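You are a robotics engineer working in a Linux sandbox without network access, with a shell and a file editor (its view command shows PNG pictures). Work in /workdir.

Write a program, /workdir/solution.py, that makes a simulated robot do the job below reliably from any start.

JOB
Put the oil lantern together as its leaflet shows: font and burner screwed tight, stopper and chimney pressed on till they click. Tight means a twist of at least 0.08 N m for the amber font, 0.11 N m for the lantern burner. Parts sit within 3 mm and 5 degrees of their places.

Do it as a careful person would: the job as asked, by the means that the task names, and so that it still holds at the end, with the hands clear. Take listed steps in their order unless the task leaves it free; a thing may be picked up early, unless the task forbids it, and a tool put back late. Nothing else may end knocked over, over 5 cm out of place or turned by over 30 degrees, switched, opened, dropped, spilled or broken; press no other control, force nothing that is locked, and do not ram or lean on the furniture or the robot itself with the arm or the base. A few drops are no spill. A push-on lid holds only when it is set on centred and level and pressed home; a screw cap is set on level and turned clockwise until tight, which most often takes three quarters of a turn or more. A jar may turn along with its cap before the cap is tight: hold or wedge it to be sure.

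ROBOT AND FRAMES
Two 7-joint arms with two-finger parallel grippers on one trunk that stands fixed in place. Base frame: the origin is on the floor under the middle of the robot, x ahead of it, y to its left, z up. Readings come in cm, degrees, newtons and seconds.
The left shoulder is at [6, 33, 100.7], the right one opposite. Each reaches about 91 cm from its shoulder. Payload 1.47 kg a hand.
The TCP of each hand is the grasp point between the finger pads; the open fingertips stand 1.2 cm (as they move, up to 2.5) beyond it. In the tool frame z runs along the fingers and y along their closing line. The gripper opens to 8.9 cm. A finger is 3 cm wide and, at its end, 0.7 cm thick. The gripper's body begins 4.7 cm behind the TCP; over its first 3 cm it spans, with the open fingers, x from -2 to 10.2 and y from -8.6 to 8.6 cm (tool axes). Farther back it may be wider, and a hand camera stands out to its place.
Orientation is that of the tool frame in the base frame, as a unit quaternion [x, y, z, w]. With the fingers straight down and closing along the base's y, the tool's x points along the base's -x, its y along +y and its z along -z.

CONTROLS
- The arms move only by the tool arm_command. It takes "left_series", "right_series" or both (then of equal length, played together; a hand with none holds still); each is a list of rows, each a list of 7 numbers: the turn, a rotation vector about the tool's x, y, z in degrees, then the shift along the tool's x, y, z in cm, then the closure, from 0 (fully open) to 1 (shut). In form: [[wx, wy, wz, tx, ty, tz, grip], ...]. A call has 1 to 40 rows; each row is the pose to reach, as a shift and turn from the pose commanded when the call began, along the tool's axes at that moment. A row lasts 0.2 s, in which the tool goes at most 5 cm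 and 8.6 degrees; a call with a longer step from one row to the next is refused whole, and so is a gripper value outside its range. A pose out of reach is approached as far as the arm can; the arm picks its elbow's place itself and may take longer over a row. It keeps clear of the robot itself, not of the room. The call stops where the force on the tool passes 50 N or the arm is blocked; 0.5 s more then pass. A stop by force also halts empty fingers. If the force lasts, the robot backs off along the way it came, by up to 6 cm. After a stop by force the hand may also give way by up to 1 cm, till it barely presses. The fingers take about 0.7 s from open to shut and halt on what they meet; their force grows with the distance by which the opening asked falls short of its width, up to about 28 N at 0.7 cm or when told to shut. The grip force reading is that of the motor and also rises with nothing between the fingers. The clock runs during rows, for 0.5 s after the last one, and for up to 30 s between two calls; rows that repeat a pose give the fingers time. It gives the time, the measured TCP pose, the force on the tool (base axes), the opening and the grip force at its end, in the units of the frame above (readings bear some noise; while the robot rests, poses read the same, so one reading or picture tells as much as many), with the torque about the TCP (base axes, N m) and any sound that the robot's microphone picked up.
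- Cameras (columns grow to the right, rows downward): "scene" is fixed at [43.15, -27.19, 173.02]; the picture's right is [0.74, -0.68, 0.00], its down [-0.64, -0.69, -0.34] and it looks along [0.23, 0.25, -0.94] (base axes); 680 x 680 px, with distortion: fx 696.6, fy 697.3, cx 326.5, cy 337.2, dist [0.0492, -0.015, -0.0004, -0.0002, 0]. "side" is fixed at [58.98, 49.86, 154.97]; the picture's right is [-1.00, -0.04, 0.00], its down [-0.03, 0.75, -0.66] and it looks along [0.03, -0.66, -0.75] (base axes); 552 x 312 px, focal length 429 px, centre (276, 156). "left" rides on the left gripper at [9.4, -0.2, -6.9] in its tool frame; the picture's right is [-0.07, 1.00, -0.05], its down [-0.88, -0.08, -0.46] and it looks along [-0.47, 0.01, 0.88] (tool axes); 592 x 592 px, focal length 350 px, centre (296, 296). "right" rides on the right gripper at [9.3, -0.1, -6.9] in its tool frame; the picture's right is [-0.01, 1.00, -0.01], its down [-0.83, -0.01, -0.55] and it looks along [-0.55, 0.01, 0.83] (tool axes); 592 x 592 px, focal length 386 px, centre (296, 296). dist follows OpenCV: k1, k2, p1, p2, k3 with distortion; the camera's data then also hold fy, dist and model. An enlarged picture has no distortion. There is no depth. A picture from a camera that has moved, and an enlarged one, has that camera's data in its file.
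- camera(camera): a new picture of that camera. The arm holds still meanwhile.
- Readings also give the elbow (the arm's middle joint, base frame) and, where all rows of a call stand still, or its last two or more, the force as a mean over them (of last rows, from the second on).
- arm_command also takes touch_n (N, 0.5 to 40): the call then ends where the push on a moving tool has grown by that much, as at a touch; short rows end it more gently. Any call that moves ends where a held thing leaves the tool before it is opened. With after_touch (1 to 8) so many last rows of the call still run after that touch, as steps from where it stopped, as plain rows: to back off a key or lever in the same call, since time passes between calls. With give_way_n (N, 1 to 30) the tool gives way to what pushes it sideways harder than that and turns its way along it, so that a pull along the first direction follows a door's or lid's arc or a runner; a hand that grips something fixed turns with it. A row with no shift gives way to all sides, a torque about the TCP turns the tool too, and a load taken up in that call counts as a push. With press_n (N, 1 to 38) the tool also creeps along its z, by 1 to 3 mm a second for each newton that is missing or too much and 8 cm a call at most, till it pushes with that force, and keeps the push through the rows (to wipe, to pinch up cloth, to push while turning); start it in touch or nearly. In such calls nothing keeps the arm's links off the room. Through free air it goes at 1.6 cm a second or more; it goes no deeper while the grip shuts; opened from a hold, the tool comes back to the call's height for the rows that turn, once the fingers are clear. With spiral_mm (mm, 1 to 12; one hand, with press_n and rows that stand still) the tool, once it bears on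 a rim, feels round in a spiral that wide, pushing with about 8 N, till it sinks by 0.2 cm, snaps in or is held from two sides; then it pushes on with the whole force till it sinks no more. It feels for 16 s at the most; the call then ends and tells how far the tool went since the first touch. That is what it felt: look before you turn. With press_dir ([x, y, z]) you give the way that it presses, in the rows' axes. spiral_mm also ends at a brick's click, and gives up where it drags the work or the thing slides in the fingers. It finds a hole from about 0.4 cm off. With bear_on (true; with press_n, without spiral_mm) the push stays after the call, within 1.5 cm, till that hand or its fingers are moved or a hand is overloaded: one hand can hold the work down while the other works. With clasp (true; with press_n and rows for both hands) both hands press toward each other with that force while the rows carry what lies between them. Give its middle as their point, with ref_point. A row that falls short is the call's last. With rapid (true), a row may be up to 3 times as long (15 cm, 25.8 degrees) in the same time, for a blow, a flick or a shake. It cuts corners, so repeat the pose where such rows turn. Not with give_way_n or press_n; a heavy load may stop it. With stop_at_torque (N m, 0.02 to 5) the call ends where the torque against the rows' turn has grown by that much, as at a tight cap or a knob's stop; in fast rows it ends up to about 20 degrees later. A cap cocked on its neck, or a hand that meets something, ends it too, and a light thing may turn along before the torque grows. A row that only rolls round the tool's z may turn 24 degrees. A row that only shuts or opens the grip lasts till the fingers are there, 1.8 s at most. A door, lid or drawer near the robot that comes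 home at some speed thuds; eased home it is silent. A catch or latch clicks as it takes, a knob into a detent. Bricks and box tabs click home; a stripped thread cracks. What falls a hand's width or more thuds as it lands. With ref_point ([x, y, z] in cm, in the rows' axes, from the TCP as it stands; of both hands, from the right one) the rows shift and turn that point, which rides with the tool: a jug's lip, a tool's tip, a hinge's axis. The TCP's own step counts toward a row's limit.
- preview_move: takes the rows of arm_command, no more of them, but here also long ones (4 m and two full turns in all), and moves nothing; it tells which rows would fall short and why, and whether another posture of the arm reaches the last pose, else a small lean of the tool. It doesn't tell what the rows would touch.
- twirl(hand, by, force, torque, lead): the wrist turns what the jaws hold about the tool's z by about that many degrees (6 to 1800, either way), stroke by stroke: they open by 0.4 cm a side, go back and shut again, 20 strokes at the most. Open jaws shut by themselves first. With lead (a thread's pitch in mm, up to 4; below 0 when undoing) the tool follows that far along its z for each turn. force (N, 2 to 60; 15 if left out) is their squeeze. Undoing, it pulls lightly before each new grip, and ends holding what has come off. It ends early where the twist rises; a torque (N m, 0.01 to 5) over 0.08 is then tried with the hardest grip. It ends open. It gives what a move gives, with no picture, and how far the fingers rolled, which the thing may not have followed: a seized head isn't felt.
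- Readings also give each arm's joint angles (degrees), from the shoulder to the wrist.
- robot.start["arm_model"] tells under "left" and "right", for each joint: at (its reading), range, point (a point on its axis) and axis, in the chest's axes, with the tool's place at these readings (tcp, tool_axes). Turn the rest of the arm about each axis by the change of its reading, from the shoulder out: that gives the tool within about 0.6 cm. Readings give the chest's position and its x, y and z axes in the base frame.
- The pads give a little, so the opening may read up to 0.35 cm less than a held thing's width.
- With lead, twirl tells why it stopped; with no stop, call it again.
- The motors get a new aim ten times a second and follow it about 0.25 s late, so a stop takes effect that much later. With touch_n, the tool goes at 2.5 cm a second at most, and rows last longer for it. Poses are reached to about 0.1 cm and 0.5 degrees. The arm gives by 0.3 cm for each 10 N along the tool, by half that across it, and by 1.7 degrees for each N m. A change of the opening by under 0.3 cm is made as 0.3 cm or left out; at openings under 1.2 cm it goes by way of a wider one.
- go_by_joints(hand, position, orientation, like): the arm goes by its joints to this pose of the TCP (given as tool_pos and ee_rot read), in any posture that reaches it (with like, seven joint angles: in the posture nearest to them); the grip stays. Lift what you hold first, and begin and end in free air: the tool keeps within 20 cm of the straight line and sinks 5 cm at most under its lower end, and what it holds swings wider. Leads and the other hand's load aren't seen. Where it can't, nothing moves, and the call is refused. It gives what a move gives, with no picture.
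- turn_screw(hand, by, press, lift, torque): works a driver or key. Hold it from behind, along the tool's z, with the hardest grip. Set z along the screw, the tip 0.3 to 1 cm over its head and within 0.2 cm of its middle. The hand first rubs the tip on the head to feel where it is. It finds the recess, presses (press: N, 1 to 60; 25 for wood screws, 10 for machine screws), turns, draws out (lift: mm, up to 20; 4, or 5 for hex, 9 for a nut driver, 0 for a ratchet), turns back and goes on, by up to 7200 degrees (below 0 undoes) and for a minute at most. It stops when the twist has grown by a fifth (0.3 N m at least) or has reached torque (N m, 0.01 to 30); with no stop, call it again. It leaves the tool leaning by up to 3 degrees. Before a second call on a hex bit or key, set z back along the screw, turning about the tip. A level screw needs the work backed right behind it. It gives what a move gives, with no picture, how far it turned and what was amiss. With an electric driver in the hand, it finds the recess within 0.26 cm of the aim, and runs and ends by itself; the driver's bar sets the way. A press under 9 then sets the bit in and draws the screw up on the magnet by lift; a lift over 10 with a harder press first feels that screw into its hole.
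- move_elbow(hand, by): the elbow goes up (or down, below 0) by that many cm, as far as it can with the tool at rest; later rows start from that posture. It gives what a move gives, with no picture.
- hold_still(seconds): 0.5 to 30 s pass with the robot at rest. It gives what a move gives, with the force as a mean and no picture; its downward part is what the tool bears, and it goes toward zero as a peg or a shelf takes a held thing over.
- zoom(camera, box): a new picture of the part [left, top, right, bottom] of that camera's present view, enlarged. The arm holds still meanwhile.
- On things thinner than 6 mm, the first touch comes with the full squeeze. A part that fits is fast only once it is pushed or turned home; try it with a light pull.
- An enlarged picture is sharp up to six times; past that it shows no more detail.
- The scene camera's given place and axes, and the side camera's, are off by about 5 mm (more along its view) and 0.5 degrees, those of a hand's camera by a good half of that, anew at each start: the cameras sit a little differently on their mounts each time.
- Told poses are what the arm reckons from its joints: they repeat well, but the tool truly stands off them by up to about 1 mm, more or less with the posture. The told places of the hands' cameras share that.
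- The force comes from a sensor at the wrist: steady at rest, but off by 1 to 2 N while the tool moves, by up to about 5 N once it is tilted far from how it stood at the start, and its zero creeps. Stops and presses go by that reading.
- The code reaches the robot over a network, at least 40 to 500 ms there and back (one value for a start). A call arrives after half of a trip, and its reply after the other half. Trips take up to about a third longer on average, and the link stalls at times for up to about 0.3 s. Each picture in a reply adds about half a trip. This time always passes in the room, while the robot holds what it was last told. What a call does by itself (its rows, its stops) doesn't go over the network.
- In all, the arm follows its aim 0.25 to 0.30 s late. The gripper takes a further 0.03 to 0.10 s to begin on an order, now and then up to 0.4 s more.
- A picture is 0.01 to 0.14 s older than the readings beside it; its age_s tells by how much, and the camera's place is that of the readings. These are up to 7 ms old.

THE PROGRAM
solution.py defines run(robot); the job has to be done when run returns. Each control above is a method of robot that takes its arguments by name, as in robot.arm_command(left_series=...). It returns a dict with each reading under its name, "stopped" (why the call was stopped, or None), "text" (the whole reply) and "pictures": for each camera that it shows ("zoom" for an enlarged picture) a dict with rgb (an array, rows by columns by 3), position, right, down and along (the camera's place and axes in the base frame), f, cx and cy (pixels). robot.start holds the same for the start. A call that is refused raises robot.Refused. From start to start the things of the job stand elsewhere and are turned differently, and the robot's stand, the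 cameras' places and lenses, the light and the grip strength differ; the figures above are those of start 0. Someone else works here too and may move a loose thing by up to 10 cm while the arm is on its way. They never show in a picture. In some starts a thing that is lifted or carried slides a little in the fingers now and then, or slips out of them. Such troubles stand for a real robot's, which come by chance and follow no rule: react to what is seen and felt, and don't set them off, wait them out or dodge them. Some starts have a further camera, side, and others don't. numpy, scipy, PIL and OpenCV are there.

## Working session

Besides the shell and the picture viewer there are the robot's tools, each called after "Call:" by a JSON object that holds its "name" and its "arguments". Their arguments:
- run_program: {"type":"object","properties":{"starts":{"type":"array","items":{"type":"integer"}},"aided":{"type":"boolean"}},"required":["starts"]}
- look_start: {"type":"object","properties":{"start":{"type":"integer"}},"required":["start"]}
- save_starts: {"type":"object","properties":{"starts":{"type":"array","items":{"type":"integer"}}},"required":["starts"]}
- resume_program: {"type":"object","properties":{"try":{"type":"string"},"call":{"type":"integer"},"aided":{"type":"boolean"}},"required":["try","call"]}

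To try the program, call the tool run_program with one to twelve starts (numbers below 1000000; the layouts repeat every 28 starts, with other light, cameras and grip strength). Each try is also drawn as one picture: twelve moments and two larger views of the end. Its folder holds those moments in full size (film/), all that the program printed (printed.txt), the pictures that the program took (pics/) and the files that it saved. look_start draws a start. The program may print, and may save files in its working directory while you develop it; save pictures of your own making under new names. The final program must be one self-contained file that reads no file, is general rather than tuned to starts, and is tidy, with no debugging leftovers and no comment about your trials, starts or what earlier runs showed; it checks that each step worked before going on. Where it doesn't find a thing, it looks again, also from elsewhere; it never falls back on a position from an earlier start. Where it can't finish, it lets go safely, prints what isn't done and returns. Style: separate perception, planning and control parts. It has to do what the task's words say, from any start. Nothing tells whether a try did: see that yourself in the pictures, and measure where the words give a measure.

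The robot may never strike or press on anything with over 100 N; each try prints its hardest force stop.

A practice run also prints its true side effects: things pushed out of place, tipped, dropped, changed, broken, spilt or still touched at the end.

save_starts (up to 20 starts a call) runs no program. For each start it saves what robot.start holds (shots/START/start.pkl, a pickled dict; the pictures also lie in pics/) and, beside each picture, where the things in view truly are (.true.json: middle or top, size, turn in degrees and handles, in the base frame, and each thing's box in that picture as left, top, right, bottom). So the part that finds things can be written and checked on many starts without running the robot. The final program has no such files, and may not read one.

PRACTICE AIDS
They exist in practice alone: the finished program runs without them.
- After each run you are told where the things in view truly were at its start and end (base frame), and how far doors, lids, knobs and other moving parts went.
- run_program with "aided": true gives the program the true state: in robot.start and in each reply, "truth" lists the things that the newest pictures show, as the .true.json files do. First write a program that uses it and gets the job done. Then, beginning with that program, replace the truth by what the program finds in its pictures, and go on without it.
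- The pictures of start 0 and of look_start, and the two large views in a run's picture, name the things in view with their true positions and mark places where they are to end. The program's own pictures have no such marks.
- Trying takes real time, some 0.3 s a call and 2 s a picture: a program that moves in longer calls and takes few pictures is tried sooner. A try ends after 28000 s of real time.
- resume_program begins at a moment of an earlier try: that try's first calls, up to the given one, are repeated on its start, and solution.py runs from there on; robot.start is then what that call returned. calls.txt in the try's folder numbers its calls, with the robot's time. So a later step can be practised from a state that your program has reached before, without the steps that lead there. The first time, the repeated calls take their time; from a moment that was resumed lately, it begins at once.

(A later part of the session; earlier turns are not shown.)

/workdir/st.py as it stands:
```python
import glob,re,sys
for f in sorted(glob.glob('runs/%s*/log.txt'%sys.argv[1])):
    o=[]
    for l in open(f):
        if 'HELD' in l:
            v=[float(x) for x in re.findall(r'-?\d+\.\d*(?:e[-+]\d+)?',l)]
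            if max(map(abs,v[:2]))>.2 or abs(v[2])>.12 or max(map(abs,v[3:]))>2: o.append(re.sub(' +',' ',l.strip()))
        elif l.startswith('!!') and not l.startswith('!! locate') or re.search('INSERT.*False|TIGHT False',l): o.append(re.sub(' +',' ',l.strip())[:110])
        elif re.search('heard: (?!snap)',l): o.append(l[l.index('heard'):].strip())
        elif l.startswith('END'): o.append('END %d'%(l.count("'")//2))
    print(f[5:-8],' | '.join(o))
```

```bash
cd /workdir && ls && wc -l src/*.py && python3 st.py 029
```

```text
af
any.py
any2.py
any3.py
any4.py
any5.py
ba.py
build
cal0.pkl
cal1.pkl
cr.py
dd.py
dev.py
ds.py
e1.py
e2.py
e_drop.py
e_inj.py
ed.py
fv.py
lg
lib.py
lib_021.py
lib_022.py
lib_026.py
mont.py
mz
nf.py
pics
pl.py
prof.py
runs
shots
shs.py
site.py_
sl
sm
solution.py
sp.py
src
src_022
src_026
src_027
st.py
start0
t1.py
t2.py
t3.py
t4.py
t5.py
t6.py
t7.py
tr.py
v
vis.py
xlib.py
   120 src/a_head.py
   369 src/b_models.py
   181 src/c_edges.py
   154 src/d_search.py
   212 src/e_eyes.py
   380 src/f_plan.py
   211 src/g_control.py
   447 src/h_job.py
  2074 total
029_start11 !! INJECT stopper 0.23 | !! set_on Slipped injected | INSERT burner False left [-0.01 0.02 0.78] F [-0.45 -0.14 0.3 ] | HELD burner [0.02 0.02 0.7 ] [ 0.07 0.41 -0. ] | heard: thud | !! INJECT chimney 0.21 | !! set_on Slipped injected | heard: thud | !! INJECT shade 0.31 | !! set_on Slipped injected | END 8
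029_start15 !! INJECT stopper 0.05 | !! set_on Slipped injected | !! INJECT ring 0.05 | !! set_on Slipped injected | heard: thud | !! INJECT chimney 0.32 | !! set_on Slipped injected | heard: crash | !! search Gone the chimney is nowhere to be found Traceback (most recent call last): | END 6
029_start17 !! INJECT font 0.28 | !! set_on Slipped injected | !! INJECT stopper 0.36 | !! set_on Slipped injected | HELD stopper [ 0.01 0.01 -0.13] [-0.19 0.17 -0. ] | !! INJECT ring 0.24 | !! set_on Slipped injected | heard: thud | !! INJECT chimney 0.38 | !! set_on Slipped injected | END 8
029_start2 !! INJECT font 0.36 | !! set_on Slipped injected | !! INJECT stopper 0.38 | !! set_on Slipped injected | !! INJECT ring 0.14 | !! set_on Slipped injected | heard: thud | !! INJECT chimney 0.35 | !! set_on Slipped injected | !! INJECT shade 0.09 | !! set_on Slipped injected | END 8
029_start3 !! INJECT font 0.20 | !! set_on Slipped injected | heard: crash | !! INJECT chimney 0.22 | !! set_on Slipped injected | !! search Gone the chimney is nowhere to be found Traceback (most recent call last): | END 6
029_start4 !! INJECT stopper 0.36 | !! set_on Slipped injected | heard: thud | !! INJECT chimney 0.39 | !! set_on Slipped injected | END 8
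029_start6 !! INJECT stopper 0.30 | !! set_on Slipped injected | HELD burner [-0.01 -0.1 0.42] [ 0.32 -0.17 0. ] | !! reach_down Trouble the fingers met something on their way down | !! reach_down Trouble the fingers met something on their way down | !! reach_down Trouble the fingers met something on their way down | !! reach_down Trouble the fingers met something on their way down | !! reach_down Trouble the fingers met something on their way down | !! reach_down Trouble the fingers met something on their way down | !! reach_down Trouble the fingers met something on their way down | !! reach_down Trouble the fingers met something on their way down | END 5
029_start8 !! INJECT font 0.46 | !! set_on Slipped injected | !! INJECT stopper 0.48 | !! set_on Slipped injected | !! plan Hemmed there is no way to stand the stopper up | !! move_lantern Slipped a part slipped out of the fingers | !! plan Hemmed there is no way to stand the stopper up | !! plan Hemmed there is no way to stand the stopper up | !! plan Hemmed there is no way to stand the stopper up | !! reach_down Trouble the arm fell short of its aim | !! INJECT ring 0.23 | !! set_on Slipped injected | !! INJECT shade 0.25 | !! set_on Slipped injected | HELD shade [ 0.04 -0.03 0.59] [ 0.1 0.21 -0. ] | END 8
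```

```bash
cd /workdir && cat src/a_head.py src/b_models.py
```

```text
"""Assembles the oil lantern in the order of its leaflet.

Lengths are in cm, angles in degrees, forces in N. The file has five parts: models of
the kit and the hand, perception, planning, control, and the job itself.
"""
import copy
import functools
import itertools
import re
from contextlib import suppress
from dataclasses import dataclass, field

import cv2
import numpy as np
from scipy import ndimage
from scipy.optimize import least_squares
from scipy.spatial import ConvexHull
from scipy.spatial.transform import Rotation

UP = np.array([0.0, 0.0, 1.0])


class Trouble(Exception):
    """A step could not be done."""


class Lost(Trouble):
    """A part is not where it should be."""


class Slipped(Trouble):
    """A part is no longer in the hand."""


class Hemmed(Trouble):
    """The hand has no room to take a part or to set it down."""


    """A part is nowhere to be found."""


def unit(v):
    return v / np.linalg.norm(v, axis=-1, keepdims=True)


def heading(azimuth):
    a = np.radians(azimuth)
    return np.stack([np.cos(a), np.sin(a), np.zeros_like(a)], -1)


def azimuth_of(v):
    return float(np.degrees(np.arctan2(v[1], v[0])))


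def wrap(angle, period=360.0):
    return (angle + period / 2) % period - period / 2


def rotation(vector):
    return Rotation.from_rotvec(vector, degrees=True).as_matrix()


def turn_of(R):
    return Rotation.from_matrix(R).as_rotvec(degrees=True)


def swing(a, b):
    """The smallest rotation that takes the unit vector a to b."""
    axis = np.cross(a, b)
    size = np.linalg.norm(axis)
    if size < 1e-9:
        return np.eye(3) if a @ b > 0 else np.diag([1.0, -1.0, -1.0])
    return rotation(axis / size * np.degrees(np.arctan2(size, a @ b)))


def angle_between(a, b):
    return float(np.degrees(np.arccos(np.clip(a @ b, -1, 1))))


def flat(v):
    return np.linalg.norm(np.asarray(v)[..., :2], axis=-1)


@dataclass
class Pose:
    """A frame: its origin and, as columns, its axes."""
    p: np.ndarray
    R: np.ndarray = field(default_factory=lambda: np.eye(3))

    def __matmul__(self, other):
        return Pose(self.p + self.R @ other.p, self.R @ other.R)

    def inverse(self):
        return Pose(-self.R.T @ self.p, self.R.T)

    def out(self, points):
        return np.asarray(points, float) @ self.R.T + self.p

    def into(self, points):
        return (np.asarray(points, float) - self.p) @ self.R

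    def shifted(self, by):
        return Pose(self.p + by, self.R)

    def turned(self, R, about):
        return Pose(about + R @ (self.p - about), R @ self.R)

    @property
    def axis(self):
        return self.R[:, 2]

    @property
    def lean(self):
        return angle_between(self.axis, UP)


def facing(pose, azimuth):
    """The pose turned about its own axis till its x axis, once it stood upright, would point to that azimuth."""
    return Pose(pose.p, swing(UP, pose.axis) @ rotation(azimuth * UP))


# ----------------------------------------------------------------------------------------
# Models of the kit and the hand
# ----------------------------------------------------------------------------------------

class Shape:
    """A turned part, standing on its origin. All pairs are (radius, height).

    section is the outline of its solid, rims are its sharp circular edges, and walls are
    the stretches of its side whose silhouette shows clearly. flanks are further walls, with
    a rim at each end, that show once it has fallen over.
    """
    CELL = 0.02
    MARGIN = 1.5

    def __init__(self, scale, section, rims=(), walls=(), flanks=(), opaque=True, upright=True):
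        self.section = np.array(section, float) * scale
        self.rims = np.array(rims, float) * scale
        self.walls = [np.array(wall, float) * scale for wall in walls]
        self.opaque = opaque
        self.radius, self.height = self.section.max(0)
        self.middle = self.height / 2 * UP
        self.extent = np.hypot(*(self.section - [0, self.height / 2]).T).max()
        cells = np.array([self.height + 2 * self.MARGIN, self.radius + self.MARGIN]) / self.CELL
        solid = np.zeros(cells.astype(int), np.uint8)
        cv2.fillPoly(solid, [np.round((self.section + [0, self.MARGIN]) / self.CELL).astype(np.int32)], 1)
        self._core = cv2.distanceTransform(solid, cv2.DIST_L2, 5) > 2
        self.fallen = self
        if upright:
            solid = np.maximum.accumulate(solid[::-1])[::-1]
            all_rims = sorted({*rims, *(flank[end] for flank in flanks for end in (0, -1))})
            self.fallen = Shape(scale, section, all_rims, [*walls, *flanks], opaque=opaque, upright=False)
        self._crown = np.maximum.accumulate(solid.sum(0)[::-1])[::-1] * self.CELL - self.MARGIN
        self._clearance = cv2.distanceTransform(1 - solid, cv2.DIST_L2, 5) * self.CELL

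    def _cells(self, points):
        rows, columns = self._core.shape
        r = np.minimum(np.hypot(points[..., 0], points[..., 1]) / self.CELL + 0.5, columns - 1)
        z = np.clip((points[..., 2] + self.MARGIN) / self.CELL + 0.5, 0, rows - 1)
        return z.astype(int), r.astype(int)

    def contains(self, points):
        return self._core[self._cells(points)]

    def clearance(self, points):
        """Distance of points from the part and, if it stands, the space under it; capped near MARGIN."""
        return self._clearance[self._cells(points)]

    def crown(self, radii):
        """The part's greatest height at these radii or beyond."""
        return np.interp(radii / self.CELL, range(len(self._crown)), self._crown)

    def gap(self, pose, places):
        """How far places lie outside the part in that pose, seen from above."""
        return flat(places - pose.out(self.middle)) - (self.radius if pose.lean < 5 else self.extent)

    def skin(self):
        return np.vstack([r * heading(np.arange(0.0, 360, 15)) + z * UP for r, z in self.section])

    def edges(self, eye):
        """Points and tangents on the rims, and on the silhouette as seen from eye."""
        points, tangents = [], []
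        for r, z in self.rims:
            angles = np.linspace(0, 360, int(50 + 25 * r), endpoint=False)
            points.append(r * heading(angles) + z * UP)
            tangents.append(heading(angles + 90))
        for wall in self.walls:
            for (r0, z0), (r1, z1) in zip(wall, wall[1:]):
                grazing = (r0 + (eye[2] - z0) * (r1 - r0) / (z1 - z0)) / max(flat(eye), 1e-6)
                if abs(grazing) > 0.9:
                    continue
                for side in (-1, 1):
                    out = heading(azimuth_of(eye) + side * np.degrees(np.arccos(grazing)))
                    low, high = r0 * out + z0 * UP, r1 * out + z1 * UP
                    shares = np.linspace(0.1, 0.9, int(6 + 5 * (z1 - z0)))[:, None]
                    points.append(low + shares * (high - low))
                    tangents.append(np.tile(unit(high - low), (len(shares), 1)))
        return np.vstack(points), np.vstack(tangents)


GLASS = [(1.96, 0), (1.96, 1.45), (2.47, 3.3), (2.55, 4.0), (2.43, 4.75), (1.76, 7.45), (1.62, 8.7), (1.585, 12.97)]
INNER_GLASS = [(radius - 0.208, height) for radius, height in GLASS]
KIT = {
    "foot": dict(
        section=[(0, 0), (4.91, 0), (4.91, 0.39), (4.72, 0.76), (2.2, 1.7), (1.15, 2.5), (1.15, 2.95), (1.74, 3.35),
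                 (1.74, 3.83), (0.49, 3.83), (0.49, 4.4), (0.39, 4.59), (0, 4.59)],
        rims=[(4.91, 0.39), (4.72, 0.76), (1.74, 3.83), (0.39, 4.59)]),
    "font": dict(
        section=[(0, 0), (1.9, 0), (1.9, 0.9), (3.6, 1.9), (4.35, 3.5), (3.8, 4.6), (2.4, 5.1), (1.64, 5.32),
                 (1.64, 6.73), (1.21, 6.73), (1.21, 7.07), (1.07, 7.07), (1.0, 6.98), (1.0, 5.97), (0, 5.97)],
        rims=[(1.64, 6.73), (1.07, 7.07), (1.0, 6.98), (1.64, 5.32)], walls=[[(1.64, 5.32), (1.64, 6.73)]],
        flanks=[[(1.9, 0), (1.9, 0.9)]]),
    "filler": dict(
        section=[(0.423, 0), (0.7, 0), (0.7, 1.0), (0.517, 1.0), (0.423, 0.9)],
        rims=[(0.7, 1.0), (0.517, 1.0), (0.423, 0.9)]),
    "stopper": dict(
        section=[(0, 0), (0.29, 0), (0.385, 0.1), (0.385, 0.54), (0.69, 0.54), (0.69, 1.45), (0.58, 1.555),
                 (0, 1.555)],
        rims=[(0.69, 0.54), (0.69, 1.45), (0.58, 1.555)], walls=[[(0.7, 0.54), (0.7, 1.45)]],
        flanks=[[(0.385, 0.1), (0.385, 0.54)]]),
    "ring": dict(
        section=[(4.7, 2.6), (5.56, 2.6), (5.56, 3.73), (5.465, 3.73), (5.37, 3.62), (5.37, 2.85), (4.7, 2.85)],
        rims=[(5.565, 3.73), (5.465, 3.73), (5.37, 3.62), (5.37, 2.85), (4.7, 2.85), (5.56, 2.6), (1.92, 0.355),
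              (1.28, 0.355)]),
    "hub": dict(section=[(1.28, 0), (1.92, 0), (1.92, 0.355), (1.28, 0.355)]),
    "burner": dict(
        section=[(0, 0), (0.95, 0), (0.95, 0.75), (1.6, 0.75), (1.6, 1.1), (2.1, 2.48), (2.355, 2.48),
                 (2.355, 3.75), (2.205, 3.75), (2.06, 3.6), (2.06, 2.78), (0.56, 2.78), (0.56, 5.29), (0.43, 5.29),
                 (0.35, 5.21), (0.35, 4.0), (0, 4.0)],
        rims=[(2.355, 3.75), (2.205, 3.75), (2.06, 3.6), (0.56, 5.29), (0.43, 5.29), (0.35, 5.21), (2.355, 2.48),
              (2.06, 2.78)],
        flanks=[[(2.355, 2.48), (2.355, 3.75)], [(0.56, 2.78), (0.56, 5.29)], [(0.95, 0), (0.95, 0.75)],
                [(1.6, 0.75), (1.6, 1.1), (2.1, 2.48)]]),
    "knob": dict(section=[(0, 1.0), (2.3, 1.0), (2.3, 2.2), (0, 2.2)], opaque=False),
    "wick": dict(
        section=[(0.646, 0), (0.917, 0), (0.917, 2.3), (0.646, 2.3)],
        rims=[(0.917, 0), (0.917, 2.3), (0.646, 2.3)], walls=[[(0.917, 0), (0.917, 2.3)]]),
    "spreader": dict(
        section=[(0, 0), (0.31, 0), (0.31, 1.12), (0.625, 1.12), (0.625, 2.25), (0.82, 2.35), (0.82, 2.48), (0, 2.48)],
        rims=[(0.82, 2.48), (0.625, 1.12)], walls=[[(0.625, 1.12), (0.625, 2.25)]],
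        flanks=[[(0.22, 0), (0.31, 0.09), (0.31, 1.12)], [(0.82, 2.35), (0.82, 2.48)]]),
    "chimney": dict(
        section=[*GLASS, *INNER_GLASS[::-1]], rims=[GLASS[-1], INNER_GLASS[-1]], flanks=[GLASS, INNER_GLASS],
        opaque=False),
    "shade": dict(
        section=[(4.9, 0), (5.2, 0), (5.2, 1.1), (5.9, 2.4), (5.2, 4.2), (4.2, 5.5), (2.9, 6.5), (2.65, 7.0),
                 (2.65, 8.39), (2.366, 8.39), (2.366, 6.8), (4.9, 4.1), (5.5, 2.4), (4.9, 1.1)],
        rims=[(2.65, 8.39), (2.366, 8.39)]),
}
HOLDER_TOP = 1.09
FALLEN = 25
FILLER_ON_FONT = np.array([3.047, 0.0, 4.74])


@dataclass(frozen=True)
class Part:
    """How a part is held and where it goes."""
    width: float            # between the pads
    tips: tuple             # heights on it down to which the fingers may go, the best first
    room: float = 0.8       # by how much each finger opens beyond that
    across: tuple = (0.0,)  # where across the pads it may lie
    aside: float = 0.0      # how far from its axis it is held
    rest: float = 0.0       # how far over the table the holder keeps it
    host: str = ""          # what it goes on
    seat: float = 0.0       # its height on the host when it is home
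    entry: float = 0.0      # how far above that it first meets the host
    short: float = 0.0      # how far above that it stops when merely set on
    torque: float = 0.0     # the twist in N m to screw it to
    clicks: bool = False
    waists: tuple = ()      # heights on it at which it may be held when it has fallen over
    lying: float = 90.0     # how it leans when it lies on its side
    steady: float = 0.0     # the lean from which it safely rocks upright


PARTS = {
    "foot": Part(3.48, (2.7,)),
    "font": Part(3.28, (5.5, 5.95), host="foot", seat=3.83, entry=0.76, short=0.47, torque=0.16,
                 waists=(6.3,), lying=52, steady=10),
    "stopper": Part(1.38, (0.78,), 0.55, (-0.6, 0.6), rest=0.555, host="filler", seat=0.46, entry=0.54, short=0.2,
                    clicks=True, waists=(1.2, 0.8), steady=10),
    "ring": Part(1.08, (2.2,), 0.65, aside=5.01, host="font", seat=6.73, entry=0.34),
    "burner": Part(4.71, (2.75,), 0.55, rest=0.42, host="font", seat=6.33, entry=0.75, short=0.33, torque=0.2,
                   waists=(3.25,), lying=65, steady=8),
    "wick": Part(1.83, (1.25, 1.6), 0.45, (0.0, -0.7, 0.7), rest=HOLDER_TOP, host="burner", seat=2.78, entry=2.51,
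                 waists=(1.7, 0.6), steady=25),
    "spreader": Part(1.64, (1.4, 1.9), 0.45, (0.0, -0.7, 0.7), rest=0.41, host="burner", seat=4.17, entry=1.12,
                     waists=(2.4,), lying=81),
    "chimney": Part(3.2, (10.6,), host="burner", seat=2.78, entry=0.97, short=0.1, clicks=True,
                    waists=(10.0, 12.0), lying=97, steady=4),
    "shade": Part(5.3, (7.0,), host="ring", seat=2.85, entry=0.88),
}

FULL_OPENING = 8.87


def fingertip(width):
    """How far the fingertips stand beyond the TCP at an opening."""
    return np.sqrt(5.5 ** 2 - (width / 2 - 0.889) ** 2) - 3.004


def finger_boxes(width):
    """Opposite corners of boxes round the pads, their backs and the knuckles, in the tool frame."""
    y, z = width / 2, fingertip(width)
    one = [((-1.5, y, z - 4.0), (1.5, y + 0.72, z)),
           ((-0.85, y, z - 4.0), (0.85, y + 1.4, z - 0.6)),
           ((-1.5, y - 0.1, z - 5.2), (1.5, y + 2.3, z - 3.8)),
           ((-1.5, y - 0.1, -9.5), (1.5, y + 4.4, z - 5.2))]
    return [np.sort(np.array(box) * [1, side, 1], axis=0) for box in one for side in (-1, 1)]


def fingers_hide(eye, points, width):
    hidden = np.zeros(len(points), bool)
    for low, high in finger_boxes(width):
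        a, b = (low - 0.03 - eye) / (points - eye + 1e-9), (high + 0.03 - eye) / (points - eye + 1e-9)
        enter, leave = np.minimum(a, b).max(1), np.maximum(a, b).min(1)
        hidden |= (enter < leave) & (enter < 1)
    return hidden


def hand_cloud(width):
    """Points on the outside of the fingers, the gripper's body, the camera and the wrist, in the tool frame."""
    bulk = [((-2.5, -4.5, -9.0), (2.5, 4.5, -4.7)), ((-2.5, -5.5, -16.0), (2.5, 5.5, -7.0)),
            ((2.5, -1.8, -11.0), (8.0, 1.8, -5.5)), ((6.0, -3.2, -12.0), (13.0, 3.2, -4.2))]
    hoops = [(5.6, z) for z in np.arange(-8.1, -21, -1.5)] + [(7.6, -20.0), (11.0, -21.3), (12.3, -24.7)]
    clouds = [radius * heading(np.arange(0, 360, 90 / radius)) + z * UP for radius, z in hoops]
    for boxes, spacing in ((finger_boxes(width), 0.75), (np.array(bulk), 1.5)):
        for low, high in boxes:
            ticks = [np.linspace(a, b, int(np.ceil((b - a) / spacing)) + 1) for a, b in zip(low, high)]
            points = np.stack(np.meshgrid(*ticks), -1).reshape(-1, 3)
            clouds.append(points[((points == low) | (points == high)).any(1)])
    return np.vstack(clouds)


def joint_axes(chest, model, angles):
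    """A point on the axis of each joint, and its direction."""
    link, axes = chest, []
    for angle, at, point, axis in zip(angles, model["at"], np.array(model["point"]), np.array(model["axis"])):
        axes.append((link.out(point), link.R @ axis))
        link = link @ Pose(np.zeros(3)).turned(rotation((angle - at) * axis), point)
    return np.array(axes)


def misreading(axes, offsets):
    """What takes the hand from its told pose to its true one, if the joints read wrong by small offsets."""
    turns = axes[:, 1] * offsets[:, None]
    return Pose(np.cross(axes[:, 0], np.radians(turns)).sum(0), rotation(turns.sum(0)))


class Bench:
    """What is known of the table: its height, the kit's scale and the pose of each part.

    The font's x axis points to its filler, the ring's to the middle of a gap between spokes.
    """

    def __init__(self, scale, ring):
        self.scale, self.level = scale, ring.p[2]
        self.shapes = {name: Shape(scale, **sizes) for name, sizes in KIT.items()}
        self.poses = {"ring": ring}
        self.lantern = ["foot"]
        self.holder = None
        self.border = None

    def pose(self, name):
        if name == "filler":
            return self.poses["font"] @ Pose(FILLER_ON_FONT * self.scale)
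        return self.poses[name]

    def shape(self, name):
        return self.shapes[name].fallen if self.has_fallen(name) else self.shapes[name]

    def has_fallen(self, name):
        return self.pose(name).lean > FALLEN

    def supposing(self, name, pose):
        """The bench as it would be with a part in that pose."""
        bench = copy.copy(self)
        bench.poses = {**self.poses, name: pose}
        return bench

    def off_holder(self, places):
        """How far places lie from the holder, which may be anywhere till it is found."""
        if self.holder is None:
            return np.zeros(np.shape(places)[:-1])
        return flat(np.maximum(abs(self.holder.into(places)) - np.array([9.1, 2.7, 0]) * self.scale, 0))

    def floor(self, places, margin=0.3):
        """The height of the table or the holder under places."""
        return self.level + HOLDER_TOP * self.scale * (self.off_holder(places) < margin)

    def inside(self, places):
        """How far places lie within the area that is sure to be table top."""
        return -(places[..., :2] @ self.border[:, :2].T + self.border[:, 2]).max(-1)

    def ground(self, name, place):
        """The height of a part if it stands at place."""
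        if name in self.lantern and name in self.poses:
            return self.poses[name].p[2]
        return self.level + PARTS[name].rest * self.scale * (self.off_holder(place) < 0.3)

    def levels(self, name):
        """The heights at which a part may stand: off the holder and on it."""
        return {self.ground(name, place) for place in (np.zeros(3), (self.holder or Pose(UP)).p)}

    def skyline(self, points, margin):
        """The height that each point needs to clear all things by margin."""
        heights = self.floor(points, margin) + np.where(self.off_holder(points) < margin, margin, min(margin, 1.0))
        for shape, pose in self.bodies():
            near = shape.gap(pose, points) < margin
            radii = flat(points[near] - pose.out(shape.middle)) - margin
            tops = pose.p[2] + shape.crown(radii) if pose.lean < 5 else pose.out(shape.skin())[:, 2].max()
            heights[near] = np.maximum(heights[near], tops + margin)
        return heights

    def topmost(self, *names):
        return [name for name in self.lantern if name in names][-1]

    def handle(self):
        """The part by which the lantern is carried."""
        return self.topmost("foot", "font", "burner")

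    def things(self):
        """The part by which the lantern shows from above, and the loose parts."""
        return [self.topmost("foot", "font", "ring", "shade"), *(name for name in PARTS if name not in self.lantern)]

    def seat(self, name):
        return self.pose(PARTS[name].host).p + PARTS[name].seat * self.scale * UP

    def along_with(self, name):
        return self.lantern if name in self.lantern else [name]

    def bodies(self, without=()):
        """Pairs of shape and pose. The burner's knob faces the robot, or after a fall either side."""
        names = [name for name in self.poses if name not in without]
        bodies = [(self.shape(name), self.pose(name)) for name in names + ["filler"] * ("font" in names)]
        if "ring" in names:
            bodies.append((self.shapes["hub"], self.poses["ring"]))
        if "burner" in names and "burner" not in self.lantern and self.holder is not None:
            burner, front = self.poses["burner"], self.holder.R[:, 1] * np.sign(self.holder.inverse().p[1])
            sides = [burner.R[:, 1], -burner.R[:, 1]] if self.has_fallen("burner") else [front]
            bodies += [(self.shapes["knob"], burner.shifted(side)) for side in sides]
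        return bodies

    def skin(self, name):
        """Points on the outside of a part, in its own frame."""
        return np.vstack([self.shapes[piece].skin() for piece in ([name, "hub"] if name == "ring" else [name])])

    def may_lie(self, name, pose):
        """Whether a part in that pose would rest on something, and isn't a mere likeness seen in another one."""
        if pose.lean > FALLEN and not PARTS[name].waists:
            return False
        if name in self.lantern or self.is_set_on(name, pose):
            return True
        skin, rims = pose.out(self.skin(name)), pose.out(self.shapes[name].edges(UP)[0])
        others = self.bodies(without=[name])
        gap = np.min([skin[:, 2] - self.floor(skin), *(shape.clearance(at.into(skin)) for shape, at in others)])
        shared = sum((shape.fallen.clearance(at.into(rims)) < 0.2).mean() for shape, at in others if shape.opaque)
        return gap < 0.4 and skin[:, 2].min() > self.level - 0.4 and shared < 0.3

    def is_set_on(self, name, pose):
        if list(PARTS).index(name) != len(self.lantern) or "foot" not in self.poses:
            return False
        off = pose.p - self.seat(name)
        return flat(off) < 0.4 and -0.25 < off[2] < 0.8 * PARTS[name].entry * self.scale and pose.lean < 6

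    def has_landed(self, name):
        """Whether a loose part is down on the table or the holder, not caught on the lantern."""
        return name not in self.lantern and self.poses[name].out(self.skin(name))[:, 2].min() < self.level + 2

    def note(self, name, pose):
        """Takes a new measure of a part; the rest of the lantern goes along with a part of it."""
        if name == "filler" or (name in self.lantern and name in self.poses):
            shift = (pose.p - self.pose(name).p) * [1, 1, 0]
            self.poses.update({part: self.poses[part].shifted(shift) for part in self.lantern})
            pose = facing(Pose(self.pose(name).p), azimuth_of(pose.R[:, 0]))
        if name != "filler":
            self.poses[name] = pose
        if name == "font" and "stopper" in self.lantern:
            self.poses["stopper"] = Pose(self.seat("stopper"))

    def note_set_on(self, name, pose):
        self.poses[name] = facing(Pose(pose.p), azimuth_of(pose.R[:, 0]))
        self.lantern.append(name)

    def note_layout(self):
        """Notes the holder, and the area between the parts, which is sure to be table top."""
        first, last = self.poses["stopper"].p, self.poses["spreader"].p
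        self.holder = Pose((first + last) / 2, rotation(azimuth_of(last - first) * UP))
        self.border = ConvexHull(np.vstack([pose.out(shape.skin()) for shape, pose in self.bodies()])[:, :2]).equations
```

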